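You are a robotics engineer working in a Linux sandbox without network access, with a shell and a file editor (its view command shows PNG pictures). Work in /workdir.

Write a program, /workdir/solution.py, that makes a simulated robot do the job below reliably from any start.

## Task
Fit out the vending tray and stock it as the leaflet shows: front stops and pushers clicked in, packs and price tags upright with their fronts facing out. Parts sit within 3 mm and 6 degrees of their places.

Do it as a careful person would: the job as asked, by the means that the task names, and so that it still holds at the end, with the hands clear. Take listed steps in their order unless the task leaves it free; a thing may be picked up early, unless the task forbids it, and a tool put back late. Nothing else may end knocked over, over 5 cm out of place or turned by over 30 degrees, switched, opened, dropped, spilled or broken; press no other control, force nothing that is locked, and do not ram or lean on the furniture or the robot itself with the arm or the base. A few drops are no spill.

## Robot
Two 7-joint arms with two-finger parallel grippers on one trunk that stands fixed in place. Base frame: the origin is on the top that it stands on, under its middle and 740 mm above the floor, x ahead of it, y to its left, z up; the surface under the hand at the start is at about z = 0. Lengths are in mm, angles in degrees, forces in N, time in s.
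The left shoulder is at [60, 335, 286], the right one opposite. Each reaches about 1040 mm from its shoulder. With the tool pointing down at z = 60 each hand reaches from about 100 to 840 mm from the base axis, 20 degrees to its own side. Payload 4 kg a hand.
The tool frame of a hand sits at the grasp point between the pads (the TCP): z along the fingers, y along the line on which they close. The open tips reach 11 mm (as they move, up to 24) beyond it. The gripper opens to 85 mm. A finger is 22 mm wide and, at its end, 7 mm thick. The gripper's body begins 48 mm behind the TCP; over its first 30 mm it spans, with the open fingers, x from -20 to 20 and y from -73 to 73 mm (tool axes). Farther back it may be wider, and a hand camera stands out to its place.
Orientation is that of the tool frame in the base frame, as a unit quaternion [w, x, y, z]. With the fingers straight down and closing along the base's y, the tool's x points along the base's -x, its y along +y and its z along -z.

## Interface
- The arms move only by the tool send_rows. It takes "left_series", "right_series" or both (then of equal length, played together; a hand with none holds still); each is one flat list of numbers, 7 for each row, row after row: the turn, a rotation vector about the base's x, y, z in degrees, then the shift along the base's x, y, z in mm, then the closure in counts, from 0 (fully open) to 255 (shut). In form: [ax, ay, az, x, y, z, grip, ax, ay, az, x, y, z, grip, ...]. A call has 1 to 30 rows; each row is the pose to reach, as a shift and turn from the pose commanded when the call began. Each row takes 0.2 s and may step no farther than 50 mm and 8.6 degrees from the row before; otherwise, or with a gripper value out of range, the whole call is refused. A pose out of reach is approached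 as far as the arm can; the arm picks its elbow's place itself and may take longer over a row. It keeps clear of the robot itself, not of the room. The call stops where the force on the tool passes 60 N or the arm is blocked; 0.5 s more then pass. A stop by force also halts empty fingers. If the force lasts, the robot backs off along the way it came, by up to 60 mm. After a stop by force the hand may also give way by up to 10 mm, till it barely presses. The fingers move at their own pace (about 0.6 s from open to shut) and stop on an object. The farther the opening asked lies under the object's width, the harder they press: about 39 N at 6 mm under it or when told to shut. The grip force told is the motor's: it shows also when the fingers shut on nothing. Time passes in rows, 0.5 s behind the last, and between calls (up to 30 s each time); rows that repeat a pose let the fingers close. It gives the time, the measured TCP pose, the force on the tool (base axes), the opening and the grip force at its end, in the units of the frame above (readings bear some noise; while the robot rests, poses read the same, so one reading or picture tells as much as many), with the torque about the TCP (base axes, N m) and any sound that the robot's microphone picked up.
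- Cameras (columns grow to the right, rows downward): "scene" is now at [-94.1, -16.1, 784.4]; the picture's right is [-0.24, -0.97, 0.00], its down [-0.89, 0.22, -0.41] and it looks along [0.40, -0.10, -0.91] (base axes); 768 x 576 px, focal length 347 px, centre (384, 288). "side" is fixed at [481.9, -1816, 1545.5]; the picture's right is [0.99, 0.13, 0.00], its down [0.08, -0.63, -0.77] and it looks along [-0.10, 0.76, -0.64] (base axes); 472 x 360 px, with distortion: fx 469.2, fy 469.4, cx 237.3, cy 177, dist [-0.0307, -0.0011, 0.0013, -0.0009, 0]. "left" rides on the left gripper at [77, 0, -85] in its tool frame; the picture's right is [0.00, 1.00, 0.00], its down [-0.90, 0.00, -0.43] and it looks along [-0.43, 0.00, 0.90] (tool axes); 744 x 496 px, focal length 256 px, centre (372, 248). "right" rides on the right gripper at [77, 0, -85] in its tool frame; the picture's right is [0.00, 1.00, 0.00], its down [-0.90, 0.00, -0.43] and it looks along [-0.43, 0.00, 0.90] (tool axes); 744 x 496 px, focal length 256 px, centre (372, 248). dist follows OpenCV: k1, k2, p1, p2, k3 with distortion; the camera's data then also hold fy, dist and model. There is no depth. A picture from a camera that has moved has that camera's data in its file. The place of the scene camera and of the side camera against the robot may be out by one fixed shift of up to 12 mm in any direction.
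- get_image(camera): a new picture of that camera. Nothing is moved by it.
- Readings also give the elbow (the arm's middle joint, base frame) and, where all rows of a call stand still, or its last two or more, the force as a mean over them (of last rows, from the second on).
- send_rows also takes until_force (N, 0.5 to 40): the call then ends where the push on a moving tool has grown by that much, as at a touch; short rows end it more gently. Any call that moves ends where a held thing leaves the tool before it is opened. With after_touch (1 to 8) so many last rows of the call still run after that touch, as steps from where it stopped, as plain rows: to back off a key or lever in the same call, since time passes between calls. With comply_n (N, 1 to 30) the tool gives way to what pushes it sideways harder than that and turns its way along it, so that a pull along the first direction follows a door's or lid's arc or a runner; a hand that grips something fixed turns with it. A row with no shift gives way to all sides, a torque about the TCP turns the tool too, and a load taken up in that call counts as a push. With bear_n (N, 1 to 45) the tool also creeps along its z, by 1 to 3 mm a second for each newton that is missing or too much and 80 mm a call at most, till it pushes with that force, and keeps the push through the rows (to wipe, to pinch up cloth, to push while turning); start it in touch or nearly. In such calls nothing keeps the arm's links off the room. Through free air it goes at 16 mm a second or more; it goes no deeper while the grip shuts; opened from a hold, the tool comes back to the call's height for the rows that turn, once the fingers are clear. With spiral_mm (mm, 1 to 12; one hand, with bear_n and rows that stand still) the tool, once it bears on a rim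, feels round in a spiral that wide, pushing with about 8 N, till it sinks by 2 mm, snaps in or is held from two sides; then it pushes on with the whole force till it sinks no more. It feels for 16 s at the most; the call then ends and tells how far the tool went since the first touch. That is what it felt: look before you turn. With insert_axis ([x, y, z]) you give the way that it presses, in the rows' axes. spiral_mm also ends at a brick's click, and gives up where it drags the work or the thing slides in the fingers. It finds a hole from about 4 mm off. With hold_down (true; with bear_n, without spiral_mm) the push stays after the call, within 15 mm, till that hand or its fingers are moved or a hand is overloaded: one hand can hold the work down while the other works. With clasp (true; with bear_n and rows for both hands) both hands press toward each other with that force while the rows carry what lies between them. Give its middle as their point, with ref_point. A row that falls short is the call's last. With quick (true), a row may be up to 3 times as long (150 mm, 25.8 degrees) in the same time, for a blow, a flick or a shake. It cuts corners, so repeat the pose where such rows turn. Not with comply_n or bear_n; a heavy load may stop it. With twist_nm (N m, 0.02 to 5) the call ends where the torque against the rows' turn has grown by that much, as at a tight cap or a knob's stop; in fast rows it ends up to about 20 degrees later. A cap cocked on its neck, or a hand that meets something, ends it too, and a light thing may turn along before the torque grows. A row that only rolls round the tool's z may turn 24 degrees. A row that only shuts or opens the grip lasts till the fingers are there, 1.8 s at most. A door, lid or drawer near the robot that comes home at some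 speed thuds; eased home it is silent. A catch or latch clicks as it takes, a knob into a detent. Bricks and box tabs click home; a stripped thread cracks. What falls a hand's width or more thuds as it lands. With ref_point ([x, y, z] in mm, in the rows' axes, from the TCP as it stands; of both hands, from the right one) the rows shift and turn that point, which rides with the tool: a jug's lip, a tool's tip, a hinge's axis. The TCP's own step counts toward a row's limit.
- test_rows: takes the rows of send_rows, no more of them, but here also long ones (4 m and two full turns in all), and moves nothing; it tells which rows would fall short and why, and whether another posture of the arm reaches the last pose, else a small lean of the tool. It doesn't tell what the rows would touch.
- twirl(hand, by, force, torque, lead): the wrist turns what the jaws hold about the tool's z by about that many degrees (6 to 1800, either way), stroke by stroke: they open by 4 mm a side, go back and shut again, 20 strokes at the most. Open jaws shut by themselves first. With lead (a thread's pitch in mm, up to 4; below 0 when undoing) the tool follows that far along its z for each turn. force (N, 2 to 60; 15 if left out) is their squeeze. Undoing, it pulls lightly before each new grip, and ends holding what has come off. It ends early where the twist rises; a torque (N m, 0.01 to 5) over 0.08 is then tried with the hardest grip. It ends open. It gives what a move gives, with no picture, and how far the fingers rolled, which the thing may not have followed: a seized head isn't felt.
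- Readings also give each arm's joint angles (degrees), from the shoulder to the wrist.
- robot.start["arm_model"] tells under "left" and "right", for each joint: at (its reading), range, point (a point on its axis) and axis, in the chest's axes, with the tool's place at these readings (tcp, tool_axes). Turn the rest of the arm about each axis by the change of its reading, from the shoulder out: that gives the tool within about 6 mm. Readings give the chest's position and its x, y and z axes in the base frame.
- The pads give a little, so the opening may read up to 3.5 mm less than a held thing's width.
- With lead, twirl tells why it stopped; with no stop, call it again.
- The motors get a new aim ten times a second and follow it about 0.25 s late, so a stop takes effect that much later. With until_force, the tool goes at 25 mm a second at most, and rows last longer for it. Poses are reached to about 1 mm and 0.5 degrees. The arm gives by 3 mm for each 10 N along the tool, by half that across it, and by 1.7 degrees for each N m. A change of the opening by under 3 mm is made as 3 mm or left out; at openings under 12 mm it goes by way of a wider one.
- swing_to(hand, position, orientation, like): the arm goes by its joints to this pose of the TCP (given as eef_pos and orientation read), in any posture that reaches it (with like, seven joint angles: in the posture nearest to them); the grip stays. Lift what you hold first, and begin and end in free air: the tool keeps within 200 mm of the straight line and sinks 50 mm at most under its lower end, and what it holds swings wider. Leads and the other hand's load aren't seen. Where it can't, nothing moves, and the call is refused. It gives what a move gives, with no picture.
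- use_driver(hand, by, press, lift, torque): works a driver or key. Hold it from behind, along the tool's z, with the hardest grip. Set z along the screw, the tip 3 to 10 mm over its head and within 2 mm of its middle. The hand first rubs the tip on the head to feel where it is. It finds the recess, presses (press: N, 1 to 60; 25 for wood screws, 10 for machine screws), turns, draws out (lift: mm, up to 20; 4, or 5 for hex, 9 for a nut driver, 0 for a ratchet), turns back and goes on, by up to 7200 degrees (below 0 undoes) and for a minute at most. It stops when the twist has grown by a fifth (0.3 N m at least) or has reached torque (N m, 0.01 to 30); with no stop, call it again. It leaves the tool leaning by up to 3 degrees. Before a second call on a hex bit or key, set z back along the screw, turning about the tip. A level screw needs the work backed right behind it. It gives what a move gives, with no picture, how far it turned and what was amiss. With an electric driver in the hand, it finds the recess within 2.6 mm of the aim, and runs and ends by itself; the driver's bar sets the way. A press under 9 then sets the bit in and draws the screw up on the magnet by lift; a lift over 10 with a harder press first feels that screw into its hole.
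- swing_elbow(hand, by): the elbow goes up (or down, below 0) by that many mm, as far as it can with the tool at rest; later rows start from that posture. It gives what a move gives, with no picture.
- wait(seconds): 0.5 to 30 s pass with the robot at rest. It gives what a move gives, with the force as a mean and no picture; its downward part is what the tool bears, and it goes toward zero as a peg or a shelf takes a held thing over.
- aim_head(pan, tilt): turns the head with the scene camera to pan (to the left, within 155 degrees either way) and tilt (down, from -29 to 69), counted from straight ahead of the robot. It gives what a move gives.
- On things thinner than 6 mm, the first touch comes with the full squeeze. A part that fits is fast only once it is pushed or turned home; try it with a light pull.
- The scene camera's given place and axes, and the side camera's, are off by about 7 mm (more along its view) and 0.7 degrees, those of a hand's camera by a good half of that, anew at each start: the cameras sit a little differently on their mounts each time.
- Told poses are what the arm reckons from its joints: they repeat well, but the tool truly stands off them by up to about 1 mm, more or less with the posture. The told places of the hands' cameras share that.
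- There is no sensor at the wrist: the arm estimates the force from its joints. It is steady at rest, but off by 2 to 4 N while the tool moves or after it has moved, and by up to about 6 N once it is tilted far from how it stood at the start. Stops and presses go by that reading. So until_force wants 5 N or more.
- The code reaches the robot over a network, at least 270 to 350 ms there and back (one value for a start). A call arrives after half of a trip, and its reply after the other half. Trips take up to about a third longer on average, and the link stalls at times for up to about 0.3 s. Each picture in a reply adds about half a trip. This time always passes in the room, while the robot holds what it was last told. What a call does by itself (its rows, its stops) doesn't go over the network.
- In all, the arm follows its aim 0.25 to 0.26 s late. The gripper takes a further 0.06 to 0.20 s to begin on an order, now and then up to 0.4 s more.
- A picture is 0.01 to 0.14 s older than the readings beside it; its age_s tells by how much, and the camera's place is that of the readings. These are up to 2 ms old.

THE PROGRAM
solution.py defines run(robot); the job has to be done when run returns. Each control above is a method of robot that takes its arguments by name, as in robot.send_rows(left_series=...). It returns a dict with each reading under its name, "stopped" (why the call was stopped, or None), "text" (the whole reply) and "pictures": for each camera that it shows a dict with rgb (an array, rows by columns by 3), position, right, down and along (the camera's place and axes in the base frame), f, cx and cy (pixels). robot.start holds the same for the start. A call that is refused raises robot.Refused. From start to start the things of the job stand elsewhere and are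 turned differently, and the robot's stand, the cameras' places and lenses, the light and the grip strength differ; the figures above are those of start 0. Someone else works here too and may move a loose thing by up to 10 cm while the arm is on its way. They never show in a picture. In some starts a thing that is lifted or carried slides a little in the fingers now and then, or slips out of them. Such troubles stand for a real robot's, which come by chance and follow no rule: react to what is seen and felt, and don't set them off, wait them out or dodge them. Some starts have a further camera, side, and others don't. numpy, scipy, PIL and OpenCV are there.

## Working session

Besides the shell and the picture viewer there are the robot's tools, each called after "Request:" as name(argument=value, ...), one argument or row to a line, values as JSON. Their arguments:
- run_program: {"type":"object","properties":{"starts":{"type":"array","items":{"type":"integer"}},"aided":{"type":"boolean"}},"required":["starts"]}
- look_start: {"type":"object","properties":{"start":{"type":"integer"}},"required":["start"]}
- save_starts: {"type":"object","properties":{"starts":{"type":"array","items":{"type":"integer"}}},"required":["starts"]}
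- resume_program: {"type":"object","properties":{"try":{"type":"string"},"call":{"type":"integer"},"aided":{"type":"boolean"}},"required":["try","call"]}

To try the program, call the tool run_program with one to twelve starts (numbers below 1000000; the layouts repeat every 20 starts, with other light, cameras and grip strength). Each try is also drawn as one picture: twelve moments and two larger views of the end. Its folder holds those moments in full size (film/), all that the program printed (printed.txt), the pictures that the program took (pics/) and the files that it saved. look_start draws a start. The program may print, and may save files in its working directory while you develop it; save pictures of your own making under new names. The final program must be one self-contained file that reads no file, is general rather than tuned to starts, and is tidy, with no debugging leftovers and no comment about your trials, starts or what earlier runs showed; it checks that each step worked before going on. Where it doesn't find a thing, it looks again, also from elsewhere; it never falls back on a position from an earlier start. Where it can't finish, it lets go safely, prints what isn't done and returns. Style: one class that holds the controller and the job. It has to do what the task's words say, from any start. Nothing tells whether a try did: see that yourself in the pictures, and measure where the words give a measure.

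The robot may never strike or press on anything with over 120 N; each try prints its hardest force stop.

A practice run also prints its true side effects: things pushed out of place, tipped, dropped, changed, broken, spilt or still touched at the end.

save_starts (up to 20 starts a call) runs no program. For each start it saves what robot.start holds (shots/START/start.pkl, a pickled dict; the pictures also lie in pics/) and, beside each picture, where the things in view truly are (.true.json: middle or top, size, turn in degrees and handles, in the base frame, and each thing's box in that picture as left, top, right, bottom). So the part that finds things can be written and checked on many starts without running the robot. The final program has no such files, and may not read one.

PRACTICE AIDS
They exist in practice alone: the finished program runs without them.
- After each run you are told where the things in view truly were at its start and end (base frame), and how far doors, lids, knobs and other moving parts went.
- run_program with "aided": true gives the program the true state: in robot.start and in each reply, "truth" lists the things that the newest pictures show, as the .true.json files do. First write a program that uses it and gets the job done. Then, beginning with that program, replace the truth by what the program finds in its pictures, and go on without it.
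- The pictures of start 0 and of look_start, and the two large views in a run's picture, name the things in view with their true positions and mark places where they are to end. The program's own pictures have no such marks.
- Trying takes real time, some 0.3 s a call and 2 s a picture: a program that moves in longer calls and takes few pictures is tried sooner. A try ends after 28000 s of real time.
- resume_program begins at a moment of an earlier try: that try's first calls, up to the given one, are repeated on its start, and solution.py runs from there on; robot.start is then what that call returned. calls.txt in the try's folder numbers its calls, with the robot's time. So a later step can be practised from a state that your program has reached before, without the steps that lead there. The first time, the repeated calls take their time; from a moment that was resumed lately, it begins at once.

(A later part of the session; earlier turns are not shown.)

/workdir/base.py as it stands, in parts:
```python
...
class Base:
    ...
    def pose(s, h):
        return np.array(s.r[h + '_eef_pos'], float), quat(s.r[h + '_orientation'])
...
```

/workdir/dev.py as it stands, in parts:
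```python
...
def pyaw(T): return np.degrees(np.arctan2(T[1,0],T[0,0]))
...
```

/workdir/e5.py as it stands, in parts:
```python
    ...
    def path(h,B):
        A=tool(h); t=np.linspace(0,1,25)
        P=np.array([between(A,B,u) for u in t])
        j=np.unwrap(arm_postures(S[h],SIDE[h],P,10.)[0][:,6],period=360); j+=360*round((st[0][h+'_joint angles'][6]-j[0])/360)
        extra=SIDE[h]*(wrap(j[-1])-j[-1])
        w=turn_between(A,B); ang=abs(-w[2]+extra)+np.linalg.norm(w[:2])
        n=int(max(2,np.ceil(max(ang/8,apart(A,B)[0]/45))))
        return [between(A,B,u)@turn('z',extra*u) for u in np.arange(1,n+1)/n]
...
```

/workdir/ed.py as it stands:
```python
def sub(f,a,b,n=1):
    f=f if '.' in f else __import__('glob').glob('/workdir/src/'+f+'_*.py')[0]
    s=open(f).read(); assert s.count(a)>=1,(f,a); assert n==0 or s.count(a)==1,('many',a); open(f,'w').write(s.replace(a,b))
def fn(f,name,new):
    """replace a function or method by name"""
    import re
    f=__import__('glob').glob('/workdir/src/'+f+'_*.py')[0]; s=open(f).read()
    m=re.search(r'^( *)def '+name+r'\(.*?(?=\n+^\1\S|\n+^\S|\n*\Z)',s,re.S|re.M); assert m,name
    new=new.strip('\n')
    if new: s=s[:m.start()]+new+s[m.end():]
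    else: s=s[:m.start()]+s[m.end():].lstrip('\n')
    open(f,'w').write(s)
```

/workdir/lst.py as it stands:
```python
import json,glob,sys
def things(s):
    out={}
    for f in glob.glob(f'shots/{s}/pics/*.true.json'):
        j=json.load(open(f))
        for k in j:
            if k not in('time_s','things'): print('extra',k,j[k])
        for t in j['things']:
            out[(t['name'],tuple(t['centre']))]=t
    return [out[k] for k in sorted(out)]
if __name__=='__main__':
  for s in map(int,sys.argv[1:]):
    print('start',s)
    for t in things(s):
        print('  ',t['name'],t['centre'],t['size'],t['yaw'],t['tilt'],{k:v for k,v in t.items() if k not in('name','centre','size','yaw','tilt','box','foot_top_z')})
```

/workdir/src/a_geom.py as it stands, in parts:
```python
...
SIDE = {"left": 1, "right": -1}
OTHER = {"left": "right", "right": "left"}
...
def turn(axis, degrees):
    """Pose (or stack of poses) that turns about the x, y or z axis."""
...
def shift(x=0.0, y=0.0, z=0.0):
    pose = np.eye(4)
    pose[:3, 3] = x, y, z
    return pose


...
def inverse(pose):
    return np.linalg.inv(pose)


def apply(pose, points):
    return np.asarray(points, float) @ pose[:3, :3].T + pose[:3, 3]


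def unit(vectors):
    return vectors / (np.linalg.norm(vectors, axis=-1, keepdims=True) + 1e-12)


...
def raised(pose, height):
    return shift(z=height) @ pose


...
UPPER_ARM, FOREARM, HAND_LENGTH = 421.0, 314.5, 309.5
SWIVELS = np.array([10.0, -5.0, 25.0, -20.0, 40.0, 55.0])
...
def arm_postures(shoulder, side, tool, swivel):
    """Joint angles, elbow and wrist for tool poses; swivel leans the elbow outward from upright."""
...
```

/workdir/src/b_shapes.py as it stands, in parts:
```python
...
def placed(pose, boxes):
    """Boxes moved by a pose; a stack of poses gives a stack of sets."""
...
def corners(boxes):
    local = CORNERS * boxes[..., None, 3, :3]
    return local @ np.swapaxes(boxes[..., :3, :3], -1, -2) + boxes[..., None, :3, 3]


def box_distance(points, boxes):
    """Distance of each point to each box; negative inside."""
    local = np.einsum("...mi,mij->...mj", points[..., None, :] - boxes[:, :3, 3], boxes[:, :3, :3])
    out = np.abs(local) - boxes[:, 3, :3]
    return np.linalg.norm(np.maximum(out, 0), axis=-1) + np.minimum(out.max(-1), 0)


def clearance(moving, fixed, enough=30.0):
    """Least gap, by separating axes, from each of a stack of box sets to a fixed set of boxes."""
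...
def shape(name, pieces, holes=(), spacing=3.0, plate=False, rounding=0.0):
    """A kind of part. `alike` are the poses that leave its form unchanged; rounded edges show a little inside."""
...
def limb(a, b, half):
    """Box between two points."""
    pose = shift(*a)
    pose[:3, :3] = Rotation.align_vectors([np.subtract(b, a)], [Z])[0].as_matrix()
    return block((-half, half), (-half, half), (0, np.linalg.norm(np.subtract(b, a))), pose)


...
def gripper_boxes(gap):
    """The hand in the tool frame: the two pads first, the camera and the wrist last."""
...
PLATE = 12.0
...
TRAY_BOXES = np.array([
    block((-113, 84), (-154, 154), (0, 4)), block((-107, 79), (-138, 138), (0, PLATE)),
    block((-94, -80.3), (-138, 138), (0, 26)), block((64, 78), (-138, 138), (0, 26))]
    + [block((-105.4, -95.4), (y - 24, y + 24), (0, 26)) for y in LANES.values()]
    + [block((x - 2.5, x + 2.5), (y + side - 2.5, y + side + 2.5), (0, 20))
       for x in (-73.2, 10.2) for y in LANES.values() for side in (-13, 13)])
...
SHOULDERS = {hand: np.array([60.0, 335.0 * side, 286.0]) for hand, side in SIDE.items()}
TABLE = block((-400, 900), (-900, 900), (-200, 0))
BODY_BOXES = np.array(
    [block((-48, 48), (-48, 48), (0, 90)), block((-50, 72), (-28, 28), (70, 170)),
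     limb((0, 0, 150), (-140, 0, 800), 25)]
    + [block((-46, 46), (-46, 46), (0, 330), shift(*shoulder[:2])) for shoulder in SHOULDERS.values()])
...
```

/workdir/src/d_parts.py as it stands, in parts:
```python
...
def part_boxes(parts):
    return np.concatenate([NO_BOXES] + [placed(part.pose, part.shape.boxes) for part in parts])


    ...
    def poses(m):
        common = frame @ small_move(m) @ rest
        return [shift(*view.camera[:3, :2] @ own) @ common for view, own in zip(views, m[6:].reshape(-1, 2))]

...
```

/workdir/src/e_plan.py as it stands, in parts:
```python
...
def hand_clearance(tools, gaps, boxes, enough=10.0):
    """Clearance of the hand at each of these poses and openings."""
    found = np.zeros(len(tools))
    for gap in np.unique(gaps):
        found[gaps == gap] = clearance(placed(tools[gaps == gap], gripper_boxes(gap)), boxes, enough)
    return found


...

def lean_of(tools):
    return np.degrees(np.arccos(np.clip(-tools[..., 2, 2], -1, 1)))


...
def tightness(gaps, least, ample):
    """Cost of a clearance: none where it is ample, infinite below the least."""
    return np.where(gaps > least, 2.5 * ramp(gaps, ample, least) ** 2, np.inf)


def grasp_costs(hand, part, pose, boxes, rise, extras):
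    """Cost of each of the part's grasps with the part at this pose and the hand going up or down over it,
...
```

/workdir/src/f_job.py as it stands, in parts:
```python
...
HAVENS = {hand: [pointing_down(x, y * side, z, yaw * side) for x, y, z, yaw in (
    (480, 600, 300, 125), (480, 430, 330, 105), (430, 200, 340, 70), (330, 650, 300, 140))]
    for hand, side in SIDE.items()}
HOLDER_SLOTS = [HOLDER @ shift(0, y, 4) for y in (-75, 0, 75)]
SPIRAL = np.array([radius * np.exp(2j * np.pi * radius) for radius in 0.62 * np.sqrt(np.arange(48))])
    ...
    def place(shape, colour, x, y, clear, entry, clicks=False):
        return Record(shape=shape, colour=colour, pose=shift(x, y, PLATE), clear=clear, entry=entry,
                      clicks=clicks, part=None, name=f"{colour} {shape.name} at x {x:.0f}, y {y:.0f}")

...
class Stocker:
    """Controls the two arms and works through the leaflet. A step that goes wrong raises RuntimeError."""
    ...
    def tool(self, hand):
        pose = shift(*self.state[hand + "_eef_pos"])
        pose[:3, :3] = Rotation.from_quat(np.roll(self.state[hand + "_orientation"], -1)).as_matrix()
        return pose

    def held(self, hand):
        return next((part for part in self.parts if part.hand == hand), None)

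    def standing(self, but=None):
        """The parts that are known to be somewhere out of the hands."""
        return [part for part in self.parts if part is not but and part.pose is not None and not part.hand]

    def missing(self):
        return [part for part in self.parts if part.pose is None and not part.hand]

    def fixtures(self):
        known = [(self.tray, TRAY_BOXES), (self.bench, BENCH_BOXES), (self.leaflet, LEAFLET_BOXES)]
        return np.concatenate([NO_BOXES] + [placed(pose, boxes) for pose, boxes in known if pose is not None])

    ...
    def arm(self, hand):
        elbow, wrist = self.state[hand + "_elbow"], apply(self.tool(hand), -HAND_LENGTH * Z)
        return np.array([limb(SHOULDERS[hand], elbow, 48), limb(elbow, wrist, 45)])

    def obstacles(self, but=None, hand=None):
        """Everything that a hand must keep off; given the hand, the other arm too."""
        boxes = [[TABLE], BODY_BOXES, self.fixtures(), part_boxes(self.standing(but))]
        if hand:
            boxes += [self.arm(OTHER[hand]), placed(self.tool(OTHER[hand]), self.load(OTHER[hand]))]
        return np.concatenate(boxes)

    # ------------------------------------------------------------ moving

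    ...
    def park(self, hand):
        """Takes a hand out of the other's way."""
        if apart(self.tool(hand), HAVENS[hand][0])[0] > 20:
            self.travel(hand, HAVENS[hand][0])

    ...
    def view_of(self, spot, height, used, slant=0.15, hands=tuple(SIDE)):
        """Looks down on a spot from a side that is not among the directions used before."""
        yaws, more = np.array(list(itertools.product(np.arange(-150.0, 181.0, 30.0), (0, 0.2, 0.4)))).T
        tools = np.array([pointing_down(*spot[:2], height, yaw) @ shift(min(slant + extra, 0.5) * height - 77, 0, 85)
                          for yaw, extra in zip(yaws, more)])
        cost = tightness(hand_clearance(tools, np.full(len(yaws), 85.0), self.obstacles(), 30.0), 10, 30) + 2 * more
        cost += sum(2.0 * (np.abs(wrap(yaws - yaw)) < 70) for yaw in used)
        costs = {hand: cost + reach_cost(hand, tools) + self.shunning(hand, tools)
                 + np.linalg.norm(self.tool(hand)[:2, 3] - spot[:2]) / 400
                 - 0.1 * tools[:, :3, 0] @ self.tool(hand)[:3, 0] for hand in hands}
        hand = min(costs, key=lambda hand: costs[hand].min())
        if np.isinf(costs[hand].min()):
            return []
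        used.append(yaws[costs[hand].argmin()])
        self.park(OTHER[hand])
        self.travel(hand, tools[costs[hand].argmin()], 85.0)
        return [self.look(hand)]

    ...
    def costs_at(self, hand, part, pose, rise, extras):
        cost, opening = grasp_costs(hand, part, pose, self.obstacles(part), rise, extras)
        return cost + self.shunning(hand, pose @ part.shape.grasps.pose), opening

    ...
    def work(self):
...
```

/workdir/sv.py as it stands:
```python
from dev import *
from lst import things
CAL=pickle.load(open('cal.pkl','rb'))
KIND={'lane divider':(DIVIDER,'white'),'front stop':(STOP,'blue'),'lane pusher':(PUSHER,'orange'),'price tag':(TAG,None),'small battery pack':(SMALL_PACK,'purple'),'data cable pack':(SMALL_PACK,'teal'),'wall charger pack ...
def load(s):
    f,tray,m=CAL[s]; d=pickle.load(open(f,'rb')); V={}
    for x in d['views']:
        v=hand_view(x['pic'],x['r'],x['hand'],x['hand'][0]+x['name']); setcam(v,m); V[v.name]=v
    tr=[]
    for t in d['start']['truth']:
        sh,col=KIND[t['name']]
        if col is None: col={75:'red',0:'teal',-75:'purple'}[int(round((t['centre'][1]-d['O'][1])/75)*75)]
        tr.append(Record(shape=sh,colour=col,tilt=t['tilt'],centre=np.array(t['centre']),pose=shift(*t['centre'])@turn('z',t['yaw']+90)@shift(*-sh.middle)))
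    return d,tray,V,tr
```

```bash
cd /workdir; export OMP_NUM_THREADS=1; mkdir -p found; cp /tmp/found*.pkl found/; cat > t9.py <<'E'
# kinematic dry run: perfect robot, no vision
from sv import *
def fwd(h,T):
    j,e,w=arm_postures(SHOULDERS[h],SIDE[h],T,10.); return np.degrees(np.arcsin((e-SHOULDERS[h])[:2]@unit((w-SHOULDERS[h])[:2])/UPPER_ARM)),j,e
class Fake(Stocker):
    def send(s,h,poses,**o):
        st=s.state=dict(s.state); stop=False
        if s.held(h) and o.get('until_force'):
            p=s.held(h); low=[apply(T@p.grip,p.shape.points)[:,2].min() for T in poses]
            on=box_distance(apply(poses[-1]@p.grip,p.shape.middle)*(1,1,0),placed(s.tray,TRAY_BOXES[1:2]))<1
            floor=PLATE if on else 0
            if low[-1]<floor: poses=[raised(poses[-1],floor-low[-1])]; stop=True
        elif o.get('until_force') and not s.held(OTHER[h]):
            lo=corners(placed(poses[-1],gripper_boxes(s.gaps[h])))[...,2].min()
            if lo<0: poses=[raised(poses[-1],-lo)]; stop=True
        for T in poses:
            f,j,e=fwd(h,T); s.rows+=1
            if f<s.worst[0]: s.worst=(f,h,T[:3,3].round())
            s.j7=max(s.j7,abs(j[6]))
        st[h+'_eef_pos']=T[:3,3]; st[h+'_orientation']=np.roll(Rotation.from_matrix(T[:3,:3]).as_quat(),1); j[1]=abs(j[1]); st[h+'_joint angles']=j; st[h+'_elbow']=e
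        st[h+'_finger_gap']=s.gaps[h]; st[h+'_finger_force']=20; s.aims[h]=T; return stop
    def grip(s,h,part,k,pose):
        s.gaps[h]=part.shape.grasps.width[k]; s.send(h,[s.aims[h]]); part.grip=inverse(part.shape.grasps.pose[k]); part.hand,part.width,part.grasp=h,s.gaps[h],k
    def look(s,c): s.looks.append((c[0],*apply(s.tool(c),(77,0,-85)).round().astype(int),int(pyaw(s.tool(c)@turn('y',180))),int(fwd(c,s.tool(c))[0]))); return None
    def refresh(s,*a): pass
    def track_tray(s,*a): pass
    def fault(s,*a): return None
    def read_print(s,p): pass
    def press(s,h,part,place,most): part.place,place.part=place,part
    def move_aside(s,p): s.txt+=' ASIDE'; Stocker.move_aside(s,p)
    def seat(s,part,pl,se):
        s.txt+=f' {pl.shape.name[:2]}:{part.hand[0]}'+(f'/{lean_of(part.shape.grasps.pose[part.grasp]):.0f}' if lean_of(part.shape.grasps.pose[part.grasp])>5 else ''); Stocker.seat(s,part,pl,se)
    def pick(s,plan,se):
        plan=Stocker.pick(s,plan,se); s.txt+=f" [{plan.hand[0]}{'H' if plan.handed else ''}{plan.cost:.1f}"+(f"/{lean_of(plan.tool):.0f}]" if lean_of(plan.tool)>12 else ']'); return plan
for s in map(int,sys.argv[1:]):
    f,tray,m=CAL[s]; d=pickle.load(open(f,'rb')); F=pickle.load(open(f'found/found{s}.pkl','rb')); t0=time.time()
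    J=Fake(Record(start=d['start'],Refused=KeyError)); J.rows=0; J.worst=(99,); J.j7=0; J.looks=[]; J.txt=''
    for h in SIDE: J.park(h)
    J.tray=tray; J.leaflet=F.pop(); x,y=tray[:2,3]
    for hand,side in SIDE.items():
        used=[]
        for height, slant in ((380, 0.1), (230, 0.15), (155, 0.3), (230, 0.25)): J.view_of((x, y), height, used, slant, [hand])
        for there in (x + 100, x - 100): J.view_of((there, y + side * 280), 360, [])
    print(s,tray[:2,3].round(),' '.join(','.join(map(str,l)) for l in J.looks),'worst',J.worst,J.j7); J.worst=(99,)
    J.bench=shift(*tray[:2,3])
    for a,b,P in F:
        p=[p for p in J.parts if p.pose is None and (p.shape.name,p.colour)==(a,b)][0]; p.pose=P
    for p in J.missing(): J.parts.remove(p); print('missing',p.shape.name)
    J.survey=lambda:None; J.search=lambda:None
    J.work(); print('  ',J.txt,'| worst',J.worst,'j7 %.0f'%J.j7,'rows',J.rows,f'{time.time()-t0:.0f}s',flush=True)
E
(python3 t9.py 0 1 2 3 7 8 10 > /tmp/a.txt 2>&1 &  python3 t9.py 12 13 14 15 17 18 19 > /tmp/b.txt 2>&1; wait); cat /tmp/a.txt /tmp/b.txt | sed 's/np.float64//g; s/array//g' | cut -c1-520
```

```text
0 [284. -99.] l,303,-132,380,119,20 l,254,-117,230,29,33 l,308,-59,155,-119,42 l,313,-50,230,-119,34 l,384,235,360,-89,10 r,211,227,360,-119,28 r,251,-118,380,30,9 r,302,-129,230,119,17 r,261,-59,155,-59,26 r,334,-71,230,-150,14 r,510,-379,360,-179,11 l,274,-224,360,-120,53 worst ((9.10350280171224), 'right', ([318., -80., 295.])) 156.31486820134597
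blue front stop at x -72, y 0: no clear way for the right hand
blue front stop at x -72, y 0: no clear way for the right hand
The tray is fitted out and stocked.
    [l-1.0] di:l [l-0.8] di:l [lH5.3] di:r ASIDE [l-0.8] ASIDE [r-0.8] [rH5.3] di:l [r0.0] fr:r [rH6.0] fr:l [lH11.3/45] fr:r/15 [l-0.8] pu:l [l-0.8] pu:l [lH7.0/30] pu:r [r-0.6] pr:r [l-0.7] pr:l [rH6.2] pr:l [l0.8/15] sm:l/15 [r7.4/30] sm:r/30 [r0.1] sm:r [r1.8] sm:r [r-0.5] la:r | worst ((-1.0272160656631888), 'right', ([ 236., -170.,  209.])) j7 156 rows 2341 81s
1 [334.  -0.] l,334,-38,380,90,14 l,369,0,230,180,25 l,288,0,155,0,37 l,334,57,230,-90,29 l,407,327,360,-59,13 r,261,327,360,-120,46 r,334,38,380,-90,14 r,369,0,230,179,25 r,288,0,155,0,37 r,334,-58,230,90,29 r,407,-327,360,59,13 l,261,-327,360,120,46 worst ((13.909538716638513), 'right', ([ 446., -260.,  275.])) 161.2902159419075
The tray is fitted out and stocked.
    [l-1.0] di:l [l-1.0] di:l [l-1.0] di:l [l-0.9] di:l [r0.0] fr:r [r0.0] fr:r [l2.4/15] fr:l/15 [l-0.8] pu:l [l-0.6] pu:l [lH4.8/15] pu:r [r-0.7] pr:r [r-0.7] pr:r [rH6.3] pr:l [l-0.8] sm:l [l-0.4] sm:l [l-0.8] sm:l [l-0.4] sm:l [r-0.8] la:r | worst ((12.555624528123543), 'left', ([301., 408., 146.])) j7 161 rows 1702 71s
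2 [ 335. -100.] l,354,-133,380,120,23 l,365,-83,230,-149,36 l,295,-77,155,-30,45 l,285,-71,230,-30,38 l,435,234,360,-89,16 r,262,227,360,-119,30 r,297,-100,380,0,12 r,335,-65,230,-89,17 r,381,-100,155,180,27 r,335,-157,230,90,21 r,408,-427,360,59,13 r,391,-470,360,150,0 worst ((-0.726678612783778), 'right', ([ 324., -431.,  275.])) 159.43333691403404
The tray is fitted out and stocked.
    [l-1.0] di:l [l-1.0] di:l [l-1.0] di:l [lH5.2] di:r [r0.0] fr:r [r0.3] fr:r [rH6.6] fr:l [l-0.8] pu:l [l-0.1] pu:l [rH7.6/45] pu:l [l-0.7] pr:l [l-0.7] pr:l [l-0.7] pr:l [l-0.8] sm:l [l3.0/15] sm:l/15 [r-0.7] sm:r ASIDE [r-0.8] [r-0.0] sm:r [r-0.7] la:r | worst ((1.8711165041489308), 'right', ([ 339., -448.,  277.])) j7 159 rows 1795 70s
3 [ 285. -150.] l,304,-183,380,120,26 l,315,-133,230,-149,39 l,244,-127,155,-29,47 l,235,-121,230,-29,40 l,331,130,360,0,15 r,212,177,360,-119,22 r,449,-55,380,-149,14 r,302,-180,230,119,13 r,238,-150,155,0,26 r,227,-150,230,0,14 r,338,-457,360,30,8 worst ((8.984996109170948), 'right', ([ 405., -419.,  275.])) 163.54593303428874
purple small pack at x -22, y 70: no clear way for the left hand
purple small pack at x -22, y 70: no clear way for the left hand
purple small pack at x -22, y 70: no clear way for the left hand
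purple small pack at x -22, y 70: no clear way for the left hand
purple small pack at x -22, y 70: no clear way for the left hand
purple small pack at x -22, y 70: no clear way for the left hand
The tray is fitted out and stocked.
    [l-1.0] di:l [l-1.0] di:l [l-1.0] di:l [l-0.6] di:l [l2.1/15] fr:l/15 [rH6.2] fr:l [rH6.2] fr:l [l-0.7] pu:l [r-0.6] pu:r [rH8.3/30] pu:l [l-0.7] pr:l [l-0.7] pr:l [l-0.7] pr:l [r10.1/30] sm:r/30 [rH12.9/30] sm:l/15 [r0.8/15] sm:r/15 [r3.0/15] sm:r/15 [r0.0] la:r | worst ((0.29292566636359285), 'right', ([ 249., -150.,  229.])) j7 166 rows 2091 84s
7 [ 335. -100.] l,354,-133,380,119,23 l,306,-117,230,30,37 l,359,-60,155,-119,44 l,364,-50,230,-119,37 l,462,227,360,-119,15 r,262,227,360,-119,30 r,297,-100,380,0,12 r,335,-66,230,-90,17 r,382,-100,155,-180,27 r,335,-158,230,89,21 r,408,-427,360,59,13 r,391,-470,360,149,0 worst ((-0.6469927225263394), 'right', ([ 325., -432.,  275.])) 159.0794301633893
blue front stop at x -72, y 0: no clear way for the right hand
blue front stop at x -72, y 0: no clear way for the right hand
blue front stop at x -72, y 0: no clear way for the right hand
blue front stop at x -72, y -70: no clear way for the right hand
blue front stop at x -72, y -70: no clear way for the right hand
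blue front stop at x -72, y -70: no clear way for the right hand
orange pusher at x 6, y 0: no clear way for the right hand
orange pusher at x 6, y 0: no clear way for the right hand
orange pusher at x 6, y 0: no clear way for the left hand
orange pusher at x 6, y -70: no clear way for the right hand
orange pusher at x 6, y -70: no clear way for the right hand
purple small pack at x -49, y 70: no clear way for the left hand
purple small pack at x -49, y 70: no clear way for the left hand
The tray is fitted out and stocked.
    [l-1.0] di:l [l-1.0] di:l [l-1.0] di:l [lH5.2] di:r [r0.0] fr:r [rH6.2] fr:l [rH10.9/15] fr:l/15 [l-0.8] pu:l [l0.2/15] pu:l/15 [l-0.7] pu:l [r3.8/30] pu:r/30 [r-0.7] pr:r [r-0.3] pr:r [l-0.7] pr:l [l-0.7] sm:l [r2.5/15] sm:r/15 [r-0.7] sm:r [r-0.1] sm:r [r-0.8] la:r | worst ((1.9407269988315277), 'right', ([ 340., -448.,  277.])) j7 160 rows 2017 96s
8 [335.  50.] l,302,31,380,29,14 l,352,20,230,119,19 l,375,73,155,-150,31 l,385,79,230,-150,23 l,408,377,360,-59,13 r,325,174,360,120,46 r,354,17,380,120,25 r,365,67,230,-149,27 r,311,90,155,-59,37 r,285,21,230,30,33 r,408,-277,360,59,15 l,262,-277,360,120,37 worst ((13.136039074906694), 'left', ([446., 310., 275.])) 157.4566999771813
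The tray is fitted out and stocked.
    [l-1.0] di:l [l-1.0] di:l [l-1.0] di:l [lH9.0] di:r [r0.0] fr:r [r0.8] fr:r [lH9.4/45] fr:r [l-0.8] pu:l [l-0.8] pu:l [lH5.0] pu:r [r-0.7] pr:r [r-0.7] pr:r [r-0.7] pr:r [r-0.4] sm:r [l-0.4] sm:l [l-0.8] sm:l [l-0.4] sm:l [l-0.8] la:l | worst ((6.510033220111214), 'right', ([ 422., -221.,  267.])) j7 166 rows 1730 64s
10 [285. -50.] l,318,-69,380,150,15 l,302,-20,230,-119,31 l,245,-27,155,-29,38 l,256,-100,230,59,28 l,338,203,360,29,9 r,212,277,360,-119,35 r,247,-50,380,0,12 r,285,-16,230,-90,17 r,331,-50,155,180,28 r,285,-108,230,90,22 r,511,-330,360,180,11 l,248,-221,360,-120,51 worst ((4.311397898234221), 'left', ([373., 248., 290.])) 156.55059088033732
purple small pack at x -22, y 70: no clear way for the left hand
purple small pack at x -49, y 70: no clear way for the left hand
purple small pack at x -49, y 70: no clear way for the left hand
The tray is fitted out and stocked.
    [l-1.0] di:l [l-0.8] di:l [l-0.7] di:l [l-0.6] di:l [r0.6] fr:r [l3.0/30] fr:l/30 [rH6.4] fr:l [l-0.8] pu:l [l-0.8] pu:l [r-0.3] pu:r [r-0.7] pr:r [r-0.6] pr:r [l-0.7] pr:l [l-0.4] sm:l [l6.9/30] sm:l/30 [l-0.8] sm:l ASIDE [r-0.8] [r-0.0] sm:r [r-0.8] la:r | worst ((4.516954902148195), 'right', ([ 236., -120.,  202.])) j7 157 rows 1778 85s
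12 [235. -50.] l,273,-50,380,179,15 l,235,-85,230,90,22 l,188,-50,155,0,35 l,235,7,230,-90,28 l,515,230,360,180,13 r,162,277,360,-119,34 r,202,-69,380,30,9 r,252,-80,230,120,19 r,275,-27,155,-150,25 r,206,0,230,-60,16 r,515,-330,360,-180,11 l,225,-174,360,-120,41 worst ((-1.9222691544690538), 'right', ([ 318., -232.,  289.])) 167.89738218431307
blue front stop at x -72, y 0: no clear way for the right hand
blue front stop at x -72, y 0: no clear way for the right hand
blue front stop at x -72, y 0: no clear way for the right hand
purple small pack at x -49, y 70: no clear way for the left hand
The tray is fitted out and stocked.
    [l-0.9] di:l [l-0.4/15] di:l/15 [r-1.0] di:r [r-1.0] di:r [r0.3] fr:r [rH6.5/25] fr:l [lH13.3/45] fr:r/15 [l-0.8] pu:l [l2.6/30] pu:l/30 [rH6.1/30] pu:l [r2.4/30] pr:r/30 [l0.3] pr:l [l-0.5] pr:l [l-0.7] sm:l ASIDE [l-0.6] [l-0.2] sm:l [l-0.8] sm:l [l2.5/15] sm:l/15 [r-0.6] la:r | worst ((2.9373619336259873), 'right', ([ 406., -192.,  256.])) j7 168 rows 1937 88s
13 [336. -50.] l,355,-83,380,120,18 l,365,-33,230,-149,31 l,295,-27,155,-30,41 l,278,-50,230,0,33 l,389,203,360,29,15 r,263,277,360,-119,37 r,303,-31,380,-30,14 r,353,-20,230,-119,19 r,376,-73,155,150,31 r,385,-79,230,150,23 r,409,-377,360,60,13 l,326,-174,360,-120,46 worst ((13.234261391807673), 'right', ([ 447., -310.,  275.])) 147.19089703655578
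blue front stop at x -72, y -70: no clear way for the right hand
purple small pack at x -49, y 70: no clear way for the left hand
The tray is fitted out and stocked.
    [l-1.0] di:l [l-1.0] di:l [l-0.5] di:l [l-1.0] di:l [r0.0] fr:r [r0.0] fr:r [l3.0/30] fr:l/30 [l-0.8] pu:l [l0.1] pu:l [rH5.9/15] pu:l [l-0.7] pr:l [l-0.7] pr:l [l-0.7] pr:l [l-0.8] sm:l [r2.8/15] sm:r/15 [l-0.8] sm:l [r4.8/15] sm:r/15 [r-0.8] la:r | worst ((3.632055063090742), 'right', ([ 247., -370.,  212.])) j7 168 rows 1623 76s
14 [235. -50.] l,273,-50,380,-179,15 l,235,-85,230,90,22 l,188,-50,155,0,35 l,235,7,230,-90,28 l,515,230,360,179,13 r,162,277,360,-120,34 r,202,-69,380,30,9 r,252,-80,230,120,19 r,275,-27,155,-150,25 r,206,0,230,-59,16 r,515,-330,360,-179,11 l,225,-174,360,-119,41 worst ((9.898819160162915), 'right', ([269., -31., 295.])) 167.88988292181403
purple small pack at x -22, y 70: no clear way for the left hand
purple small pack at x -49, y 70: no clear way for the left hand
purple small pack at x -49, y 70: no clear way for the left hand
The tray is fitted out and stocked.
    [l-0.5] di:l [l-0.4/15] di:l/15 [r-1.0] di:r [r-1.0] di:r [r0.9/15] fr:r/15 [rH6.3] fr:l [rH7.1/40] fr:l [l-0.8] pu:l [r2.2/15] pu:r/15 [rH9.2/30] pu:l/15 [r2.4/30] pr:r/30 [l0.3] pr:l [l-0.5] pr:l [l-0.6] sm:l [l6.7/30] sm:l/30 [l-0.8] sm:l [r2.7/15] sm:r/15 [r-0.7] la:r | worst ((6.295105959222573), 'left', ([421., 221., 271.])) j7 168 rows 1991 77s
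15 [ 336. -100.] l,355,-133,380,120,23 l,365,-83,230,-150,36 l,295,-77,155,-30,45 l,286,-72,230,-30,38 l,436,234,360,-90,16 r,263,227,360,-119,30 r,298,-100,380,0,12 r,336,-66,230,-90,17 r,382,-100,155,180,27 r,336,-158,230,89,21 r,409,-427,360,59,13 r,391,-470,360,150,0 worst ((-0.6240730340986317), 'right', ([ 325., -432.,  275.])) 156.42506962533332
missing price tag
teal price tag at x -100, y -70: no teal price tag is to be found
teal price tag at x -100, y -70: no teal price tag is to be found
teal price tag at x -100, y -70: no teal price tag is to be found
teal price tag at x -100, y -70: no teal price tag is to be found
teal price tag at x -100, y -70: no teal price tag is to be found
teal price tag at x -100, y -70: no teal price tag is to be found
teal price tag at x -100, y -70: no teal price tag is to be found
teal price tag at x -100, y -70: no teal price tag is to be found
Not done: teal price tag at x -100, y -70; purple small pack at x -22, y 70; purple small pack at x -49, y 70; teal small pack at x -22, y -70; teal small pack at x -49, y -70; red large pack at x -36, y 0
    [l-1.0] di:l [l-1.0] di:l [l-0.9] di:l [l-1.0] di:l [r0.0] fr:r [r0.2] fr:r [rH6.2] fr:l [l-0.8] pu:l [l-0.8] pu:l [r0.9] pu:r [rH6.2] pr:l [l-0.7] pr:l | worst ((1.960774010943762), 'right', ([ 340., -448.,  277.])) j7 156 rows 1325 52s
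Traceback (most recent call last):
  File "/workdir/t9.py", line 43, in <module>
    for there in (x + 100, x - 100): J.view_of((there, y + side * 280), 360, [])
                                     ~~~~~~~~~^^^^^^^^^^^^^^^^^^^^^^^^^^^^^^^^^^
  File "/workdir/src/f_job.py", line 282, in view_of
    self.travel(hand, tools[costs[hand].argmin()], 85.0)
    ~~~~~~~~~~~^^^^^^^^^^^^^^^^^^^^^^^^^^^^^^^^^^^^^^^^^
  File "/workdir/src/f_job.py", line 148, in travel
    raise RuntimeError(f"no clear way for the {hand} hand")
RuntimeError: no clear way for the right hand
```

```bash
cd /workdir; export OMP_NUM_THREADS=1; python3 - <<'E'
from ed import *
sub('t9.py','class Fake(Stocker):','''_route=route
def route(hand,start,goal,roll,load,boxes,lowest):
    r=_route(hand,start,goal,roll,load,boxes,lowest)
    if not r:
        ends=np.array([clearance(placed(np.array([start,goal]),load),b[None],6.0) for b in boxes]); import traceback
        print('NOWAY',[f.name for f in traceback.extract_stack()[-4:-2]],start[:3,3].round(),round(lean_of(start)),goal[:3,3].round(),round(lean_of(goal)),lowest,[(int(k),len(boxes),boxes[k,:3,3].round(),boxes[k,3,:3].round(),ends[k].round(1)) for k in np.nonzero(ends.min(1)<3)[0]][:3])
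        pickle.dump((hand,start,goal,roll,load,boxes,lowest),open(f'/tmp/noway{s}_{J.rows}.pkl','wb'))
    return r
class Fake(Stocker):''')
E
(python3 t9.py 7 10 > /tmp/a.txt 2>&1 &  python3 t9.py 13 12 17 > /tmp/b.txt 2>&1; wait); cat /tmp/a.txt /tmp/b.txt | sed 's/np.float64//g; s/array//g; s/  */ /g' | grep NOWAY | cut -c1-330
```

```text
(no output)
```

```bash
cd /workdir; export OMP_NUM_THREADS=1; cat /tmp/a.txt | cut -c1-200 | tail -8
```

```text
The tray is fitted out and stocked.
    [l-1.0] di:l [l-1.0] di:l [l-1.0] di:l [lH5.2] di:r [r0.0] fr:r [rH6.2] fr:l [rH10.9/15] fr:l/15 [l-0.8] pu:l [l0.2/15] pu:l/15 [l-0.7] pu:l [r3.8/30] pu:r/30 [r-0.7] pr:r [r-0.3] pr:r [l-0.7] pr:
10 [285. -50.] l,318,-69,380,150,15 l,302,-20,230,-119,31 l,245,-27,155,-29,38 l,256,-100,230,59,28 l,338,203,360,29,9 r,212,277,360,-119,35 r,247,-50,380,0,12 r,285,-16,230,-90,17 r,331,-50,155,180,2
purple small pack at x -22, y 70: no clear way for the left hand
purple small pack at x -49, y 70: no clear way for the left hand
purple small pack at x -49, y 70: no clear way for the left hand
The tray is fitted out and stocked.
    [l-1.0] di:l [l-0.8] di:l [l-0.7] di:l [l-0.6] di:l [r0.6] fr:r [l3.0/30] fr:l/30 [rH6.4] fr:l [l-0.8] pu:l [l-0.8] pu:l [r-0.3] pu:r [r-0.7] pr:r [r-0.6] pr:r [l-0.7] pr:l [l-0.4] sm:l [l6.9/30] 
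```

```bash
cd /workdir; export OMP_NUM_THREADS=1; python3 - <<'E'
from ed import *
sub('t9.py','class Fake(Stocker):','import dev; dev.route=route\nclass Fake(Stocker):')
E
(python3 t9.py 7 10 > /tmp/a.txt 2>&1 &  python3 t9.py 13 12 17 > /tmp/b.txt 2>&1; wait); cat /tmp/a.txt /tmp/b.txt | sed 's/np.float64//g; s/array//g; s/  */ /g' | grep NOWAY | cut -c1-300
```

```text
NOWAY ['pick', 'approach'] [270. -30. 98.] 0 [173. 279. 145.] 15 120.0 [(61, 81, ([130., 401., 473.]), ([ 48., 48., 210.]), ([ 6. , -27.1]))]
NOWAY ['pick', 'approach'] [270. -30. 148.] 0 [173. 279. 145.] 15 120.0 [(61, 81, ([130., 401., 473.]), ([ 48., 48., 210.]), ([ 6. , -27.1]))]
NOWAY ['pick', 'approach'] [270. -30. 148.] 0 [177. 287. 145.] 0 120.0 [(4, 81, ([ 60., 335., 165.]), ([ 46., 46., 165.]), ([6. , 2.2])), (61, 81, ([130., 401., 473.]), ([ 48., 48., 210.]), ([ 6. , -16.1]))]
NOWAY ['pick', 'approach'] [ 480. -600. 300.] 0 [173. 279. 145.] 15 120.0 [(61, 81, ([130., 401., 473.]), ([ 48., 48., 210.]), ([ 6. , -27.1]))]
NOWAY ['pick', 'approach'] [ 480. -600. 300.] 0 [177. 287. 145.] 0 120.0 [(4, 81, ([ 60., 335., 165.]), ([ 46., 46., 165.]), ([6. , 2.2])), (61, 81, ([130., 401., 473.]), ([ 48., 48., 210.]), ([ 6. , -16.1]))]
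NOWAY ['pick', 'approach'] [ 480. -600. 300.] 0 [173. 279. 145.] 15 120.0 [(61, 81, ([130., 401., 473.]), ([ 48., 48., 210.]), ([ 6. , -27.1]))]
NOWAY ['pick', 'approach'] [ 480. -600. 300.] 0 [230. 317. 145.] 0 120.0 [(61, 81, ([130., 401., 473.]), ([ 48., 48., 210.]), ([ 6. , -1.2]))]
NOWAY ['pick', 'approach'] [ 480. -600. 300.] 0 [230. 317. 145.] 0 120.0 [(61, 81, ([130., 401., 473.]), ([ 48., 48., 210.]), ([ 6. , -1.2]))]
NOWAY ['seat', 'seat'] [ 196. -398. 106.] 15 [331. -95. 121.] 15 0 []
NOWAY ['pick', 'approach'] [ 480. -600. 300.] 0 [230. 317. 145.] 0 120.0 [(61, 81, ([130., 401., 473.]), ([ 48., 48., 210.]), ([ 6. , -1.2]))]
NOWAY ['pick', 'approach'] [ 480. -600. 300.] 0 [230. 317. 145.] 0 120.0 [(61, 81, ([130., 401., 473.]), ([ 48., 48., 210.]), ([ 6. , -1.2]))]
NOWAY ['pick', 'approach'] [314. -75. 156.] 0 [ 285. -348. 145.] 15 120.0 [(61, 81, ([ 130., -401., 473.]), ([ 48., 48., 210.]), ([ 6., -19.]))]
NOWAY ['pick', 'approach'] [314. -75. 156.] 0 [ 285. -348. 145.] 15 120.0 [(61, 81, ([ 130., -401., 473.]), ([ 48., 48., 210.]), ([ 6., -19.]))]
NOWAY ['pick', 'approach'] [ 230. -120. 120.] 0 [ 173. -340. 145.] 0 120.0 [(61, 81, ([ 130., -401., 473.]), ([ 48., 48., 210.]), ([ 6. , -57.1]))]
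NOWAY ['pick', 'approach'] [263. -25. 156.] 0 [ 173. -340. 145.] 0 120.0 [(61, 81, ([ 130., -401., 473.]), ([ 48., 48., 210.]), ([ 6. , -57.1]))]
NOWAY ['pick', 'approach'] [263. -25. 156.] 0 [ 173. -340. 145.] 0 120.0 [(61, 81, ([ 130., -401., 473.]), ([ 48., 48., 210.]), ([ 6. , -57.1]))]
NOWAY ['pick', 'approach'] [269. -50. 98.] 0 [164. 216. 145.] 0 120.0 [(61, 81, ([130., 401., 473.]), ([ 48., 48., 210.]), ([ 6. , -3.9]))]
NOWAY ['pick', 'approach'] [314. -25. 156.] 0 [ 244. -369. 145.] 15 120.0 [(61, 81, ([ 130., -401., 473.]), ([ 48., 48., 210.]), ([ 6. , -73.2]))]
NOWAY ['pick', 'approach'] [168. 19. 98.] 0 [188. 295. 145.] 0 120.0 [(61, 81, ([130., 401., 473.]), ([ 48., 48., 210.]), ([ 6., -17.]))]
NOWAY ['pick', 'approach'] [168. 19. 148.] 0 [188. 295. 145.] 0 120.0 [(61, 81, ([130., 401., 473.]), ([ 48., 48., 210.]), ([ 6., -17.]))]
NOWAY ['pick', 'approach'] [168. 19. 148.] 0 [188. 295. 145.] 0 120.0 [(61, 81, ([130., 401., 473.]), ([ 48., 48., 210.]), ([ 6., -17.]))]
NOWAY ['move_aside', 'put_down'] [ 123. -236. 120.] 0 [ 264. -311. 120.] 0 0 []
NOWAY ['<module>', 'view_of'] [ 480. -600. 300.] 0 [196. 260. 275.] 0 120.0 [(27, 47, ([130., 401., 473.]), ([ 48., 48., 210.]), ([ 6. , -22.3]))]
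```

```bash
cd /workdir; export OMP_NUM_THREADS=1; cat > /tmp/e3.py <<'E'
import sys; sys.path.insert(0,'/workdir')
from ed import *
sub('f','''    (480, 600, 300, 125), (480, 430, 330, 105), (430, 200, 340, 70), (330, 650, 300, 140))]''','''    (230, 740, 300, 160), (450, 600, 300, 125), (480, 430, 330, 105), (430, 200, 340, 70))]''')
sub('f','''        elbow, wrist = self.state[hand + "_elbow"], apply(self.tool(hand), -HAND_LENGTH * Z)
        return np.array([limb(SHOULDERS[hand], elbow, 48), limb(elbow, wrist, 45)])
''','''        return arm_boxes(hand, self.state[hand + "_elbow"], apply(self.tool(hand), -HAND_LENGTH * Z))
''')
sub('e','''def lean_of(tools):''','''def arm_boxes(hand, elbow, wrist):
    return np.array([limb(SHOULDERS[hand], elbow, 48), limb(elbow, wrist, 45)])


def lean_of(tools):''')
sub('f','''HOLDER_SLOTS =''','''PARKED_ARMS = {hand: arm_boxes(hand, *arm_postures(SHOULDERS[hand], side, HAVENS[hand][0], SWIVELS[0])[1:])
               for hand, side in SIDE.items()}
HOLDER_SLOTS =''')
fn('f','obstacles','''
    def obstacles(self, but=None, hand=None):
        """Everything that a hand must keep off: given the hand, the other arm as it is, else the parked one."""
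        boxes = [[TABLE], BODY_BOXES, self.fixtures(), part_boxes(self.standing(but))]
        if hand:
            boxes += [self.arm(OTHER[hand]), placed(self.tool(OTHER[hand]), self.load(OTHER[hand]))]
        return np.concatenate(boxes)
''')
sub('f','given the hand, the other arm as it is, else the parked one."""','given the hand, the other arm too."""')
sub('f','''        cost, opening = grasp_costs(hand, part, pose, self.obstacles(part), rise, extras)''','''        boxes = np.concatenate([self.obstacles(part), PARKED_ARMS[OTHER[hand]]])
        cost, opening = grasp_costs(hand, part, pose, boxes, rise, extras)''')
sub('f','''        cost = tightness(hand_clearance(tools, np.full(len(yaws), 85.0), self.obstacles(), 30.0), 10, 30) + 2 * more
''','''        boxes = np.concatenate([self.obstacles(), *PARKED_ARMS.values()])
        cost = tightness(hand_clearance(tools, np.full(len(yaws), 85.0), boxes, 30.0), 10, 30) + 2 * more
''')
E
python3 /tmp/e3.py; (python3 t9.py 0 3 7 10 19 > /tmp/a.txt 2>&1 &  python3 t9.py 13 12 17 14 18 > /tmp/b.txt 2>&1; wait); cat /tmp/a.txt /tmp/b.txt | sed 's/np.float64//g; s/array//g; s/  */ /g' | grep -v "^The tray\|no clear way" | cut -c1-420
```

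```text
0 [284. -99.] l,317,-118,380,150,21 l,302,-70,230,-120,36 l,244,-76,155,-30,42 l,256,-149,230,59,32 l,330,181,360,0,12 r,231,208,360,-150,29 r,251,-118,380,29,9 r,302,-129,230,119,17 r,261,-59,155,-60,26 r,334,-71,230,-149,14 r,510,-379,360,-179,11 l,274,-224,360,-119,53 worst ((9.10350280171224), 'right', ([318., -80., 295.])) 156.31486820134592
 [l-1.0] di:l [l-0.8] di:l [lH5.3] di:r ASIDE [l-0.8] ASIDE [r-0.8] [rH5.3] di:l [r0.0] fr:r [r0.7] fr:r [rH6.0] fr:l [l-0.8] pu:l [l-0.8] pu:l [lH7.0/30] pu:r [r-0.6] pr:r [l-0.7] pr:l [rH6.2] pr:l [l0.8/15] sm:l/15 [r7.4/30] sm:r/30 [r0.1] sm:r [r1.8] sm:r [r-0.5] la:r | worst ((-1.0272160656631888), 'right', ([ 236., -170., 209.])) j7 156 rows 2368 82s
3 [ 285. -150.] l,318,-169,380,150,27 l,302,-120,230,-119,42 l,244,-127,155,-29,47 l,256,-200,230,60,37 l,338,103,360,29,14 l,275,-26,360,120,7 r,449,-55,380,-149,14 r,302,-180,230,119,13 r,238,-150,155,0,26 r,227,-150,230,0,14 r,338,-457,360,30,8 worst ((7.496096338977592), 'left', ([236., 41., 275.])) 164.73597062864906
 [l-1.0] di:l [l-1.0] di:l [l-1.0] di:l [l-0.6] di:l [l2.1/15] fr:l/15 [rH6.2] fr:l [rH6.2] fr:l [l-0.7] pu:l [r-0.6] pu:r [rH8.3/30] pu:l [l-0.7] pr:l [l-0.7] pr:l [l-0.7] pr:l [l2.9/15] sm:l/15 [rH12.9/30] sm:l/15 [r0.8/15] sm:r/15 [r3.0/15] sm:r/15 [r0.0] la:r | worst ((0.29292566636359285), 'right', ([ 249., -150., 229.])) j7 166 rows 2198 77s
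7 [ 335. -100.] l,368,-119,380,149,24 l,318,-130,230,59,34 l,295,-77,155,-30,45 l,364,-50,230,-120,37 l,462,227,360,-120,15 l,391,90,360,149,6 r,335,-138,380,89,12 r,301,-100,230,0,23 r,335,-54,155,-90,28 r,393,-100,230,179,18 r,408,-333,360,-60,13 r,415,-380,360,180,0 worst ((-0.5982475710926626), 'right', ([ 338., -380., 275.])) 160.29391253728363
 [l-1.0] di:l [l-1.0] di:l [l-1.0] di:l [lH5.2] di:r [r0.0] fr:r [r1.1/15] fr:r/15 [rH6.2] fr:l [l-0.8] pu:l [r-0.8] pu:r [l0.2/15] pu:l/15 [l-0.7] pr:l [l-0.7] pr:l [l-0.7] pr:l [l-0.7] sm:l [l1.7/15] sm:l/15 [r-0.7] sm:r [r-0.1] sm:r [r-0.8] la:r | worst ((1.3502762486727002), 'right', ([ 346., -419., 278.])) j7 160 rows 1780 79s
10 [285. -50.] l,318,-69,380,149,15 l,268,-80,230,59,27 l,245,-27,155,-30,38 l,314,0,230,-119,30 l,358,277,360,-59,9 r,239,230,360,-179,38 r,304,-83,380,120,11 r,315,-33,230,-149,16 r,262,-10,155,-60,28 r,235,-79,230,30,22 r,338,-303,360,-29,7 l,248,-221,360,-119,51 worst ((7.73466950847974), 'right', ([ 405., -342., 275.])) 152.7602813484316
 [l-1.0] di:l [l-0.8] di:l [l-0.7] di:l [l-0.6] di:l [r0.6] fr:r [l3.0/30] fr:l/30 [rH6.4] fr:l [l-0.8] pu:l [l-0.8] pu:l [r-0.3] pu:r [r-0.7] pr:r [r-0.6] pr:r [l-0.7] pr:l [l-0.7] sm:l [l-0.0] sm:l [l-0.8] sm:l ASIDE [l-0.7/15] [r-0.0] sm:r [r-0.8] la:r | worst ((-1.2236529579157907), 'left', ([303., 424., 238.])) j7 153 rows 1909 89s
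19 [335. -50.] l,368,-69,380,149,18 l,318,-80,230,60,30 l,295,-26,155,-29,41 l,364,0,230,-120,32 l,435,284,360,-90,14 r,282,257,360,-149,38 r,354,-83,380,119,15 r,365,-32,230,-150,19 r,312,-9,155,-59,31 r,285,-78,230,30,25 r,388,-303,360,-29,14 l,325,-174,360,-119,46 worst ((13.436137442643188), 'right', ([ 432., -274., 246.])) 154.31266759344902
 [l-1.0] di:l [l-1.0] di:l [l-1.0] di:l [lH5.3] di:r [r0.0] fr:r [r0.2] fr:r [rH6.4/15] fr:l [r-0.7] pu:r [l-0.8] pu:l [l-0.4] pu:l [l-0.7] pr:l [l-0.7] pr:l [l-0.7] pr:l [l-0.8] sm:l [l2.5/15] sm:l/15 [l-0.6] sm:l [r-0.4] sm:r [r-0.8] la:r | worst ((8.81086131310735), 'right', ([ 286., -120., 202.])) j7 164 rows 1803 72s
13 [336. -50.] l,368,-69,380,150,18 l,353,-20,230,-120,34 l,295,-27,155,-29,41 l,307,-100,230,59,31 l,389,203,360,30,15 r,282,257,360,-150,38 r,355,-83,380,119,15 r,365,-33,230,-150,19 r,312,-10,155,-59,31 r,286,-79,230,30,25 r,389,-303,360,-29,14 l,326,-174,360,-119,46 worst ((13.518756300590168), 'right', ([ 433., -274., 246.])) 152.76034974375204
 [l-1.0] di:l [l-1.0] di:l [l-0.5] di:l [l-1.0] di:l [r0.0] fr:r [r0.0] fr:r [r0.3] fr:r [l-0.8] pu:l [l0.1] pu:l [rH5.9/15] pu:l [l-0.7] pr:l [l-0.7] pr:l [l-0.7] pr:l [l-0.8] sm:l [r2.8/15] sm:r/15 [r-0.1] sm:r [r4.8/15] sm:r/15 [r-0.8] la:r | worst ((3.632055063090742), 'right', ([ 247., -370., 212.])) j7 168 rows 1664 86s
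12 [235. -50.] l,273,-50,380,179,15 l,235,-85,230,90,22 l,188,-50,155,0,35 l,235,7,230,-90,28 l,515,230,360,-180,13 r,81,230,360,0,38 r,202,-69,380,29,9 r,252,-80,230,120,19 r,275,-27,155,-149,25 r,206,0,230,-60,16 r,515,-330,360,-180,11 l,225,-174,360,-119,41 worst ((9.894855542369465), 'right', ([269., -31., 295.])) 167.89738218431307
 [l-0.9] di:l [l-0.4/15] di:l/15 [l-0.4/15] di:l/15 [l-0.4/15] di:l/15 [r0.3] fr:r [r0.5] fr:r [rH6.3/25] fr:l [l-0.8] pu:l [l2.6/30] pu:l/30 [rH6.1/30] pu:l [r2.4/30] pr:r/30 [r0.8] pr:r [l-0.5] pr:l [l-0.7] sm:l ASIDE [l-0.6] [l-0.2] sm:l [l-0.8] sm:l [l2.5/15] sm:l/15 [r-0.6] la:r | worst ((6.266351686793283), 'right', ([ 356., -428., 229.])) j7 168 rows 1937 80s
17 [285. 0.] l,318,19,380,-150,14 l,302,-30,230,119,20 l,244,-23,155,29,33 l,235,-29,230,29,24 l,338,253,360,29,8 r,294,217,360,149,45 r,304,-33,380,119,16 r,315,17,230,-149,20 r,262,40,155,-59,31 r,235,-29,230,29,26 r,338,-253,360,-30,8 l,294,-217,360,-150,45 worst ((8.048025370525226), 'left', ([405., 292., 275.])) 158.42641667414648
 [l-0.6] di:l [l-0.5] di:l [l-0.4/15] di:l/15 [lH5.3] di:r [r0.0] fr:r [rH6.5] fr:l [lH9.1/45] fr:r [l-0.8] pu:l [l0.1] pu:l [l0.6/15] pu:l/15 [l-0.3] pr:l [l-0.6] pr:l [l-0.7] pr:l [l-0.1] sm:l [l12.7/15] sm:l/15 [l-0.8] sm:l [l-0.4] sm:l [r-0.8] la:r | worst ((7.912141965301715), 'left', ([418., 188., 386.])) j7 158 rows 1787 79s
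14 [235. -50.] l,273,-50,380,179,15 l,235,-85,230,90,22 l,188,-50,155,0,35 l,235,7,230,-90,28 l,515,230,360,179,13 r,81,230,360,0,38 r,202,-69,380,30,9 r,252,-80,230,120,19 r,275,-27,155,-149,25 r,206,0,230,-59,16 r,515,-330,360,-179,11 l,225,-174,360,-119,41 worst ((9.748705189542957), 'left', ([423., 231., 339.])) 167.88988292181403
 [l-0.5] di:l [l-0.4/15] di:l/15 [l-0.4/15] di:l/15 [l-0.4/15] di:l/15 [r0.9/15] fr:r/15 [rH6.3] fr:l [rH7.1/40] fr:l [l-0.8] pu:l [r2.2/15] pu:r/15 [rH9.2/30] pu:l/15 [r2.4/30] pr:r/30 [r0.8] pr:r [l-0.5] pr:l [l-0.8] sm:l [l-0.2] sm:l [l-0.8] sm:l [r2.7/15] sm:r/15 [r-0.7] la:r | worst ((6.699371522643243), 'right', ([ 278., -357., 212.])) j7 168 rows 2063 79s
18 [335. -51.] l,368,-70,380,149,18 l,318,-80,230,59,30 l,295,-27,155,-29,41 l,364,-1,230,-120,33 l,435,283,360,-90,14 r,282,256,360,-150,38 r,354,-83,380,120,15 r,365,-33,230,-150,19 r,312,-10,155,-59,31 r,286,-79,230,30,25 r,389,-304,360,-29,14 l,325,-175,360,-120,46 worst ((13.486675689401565), 'right', ([ 432., -275., 246.])) 160.5669643615696
 [l-1.0] di:l [l-1.0] di:l [l-0.9] di:l [lH5.1] di:r [r0.0] fr:r [r0.3] fr:r [rH6.1] fr:l [l-0.8] pu:l [l-0.6] pu:l [rH6.1/30] pu:l [l-0.7] pr:l [l-0.7] pr:l [l-0.7] pr:l [l-0.8] sm:l [l2.5/15] sm:l/15 [r-0.8] sm:r [r-0.4] sm:r [r-0.8] la:r | worst ((8.776791206092808), 'right', ([ 286., -121., 202.])) j7 161 rows 1765 68s
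```

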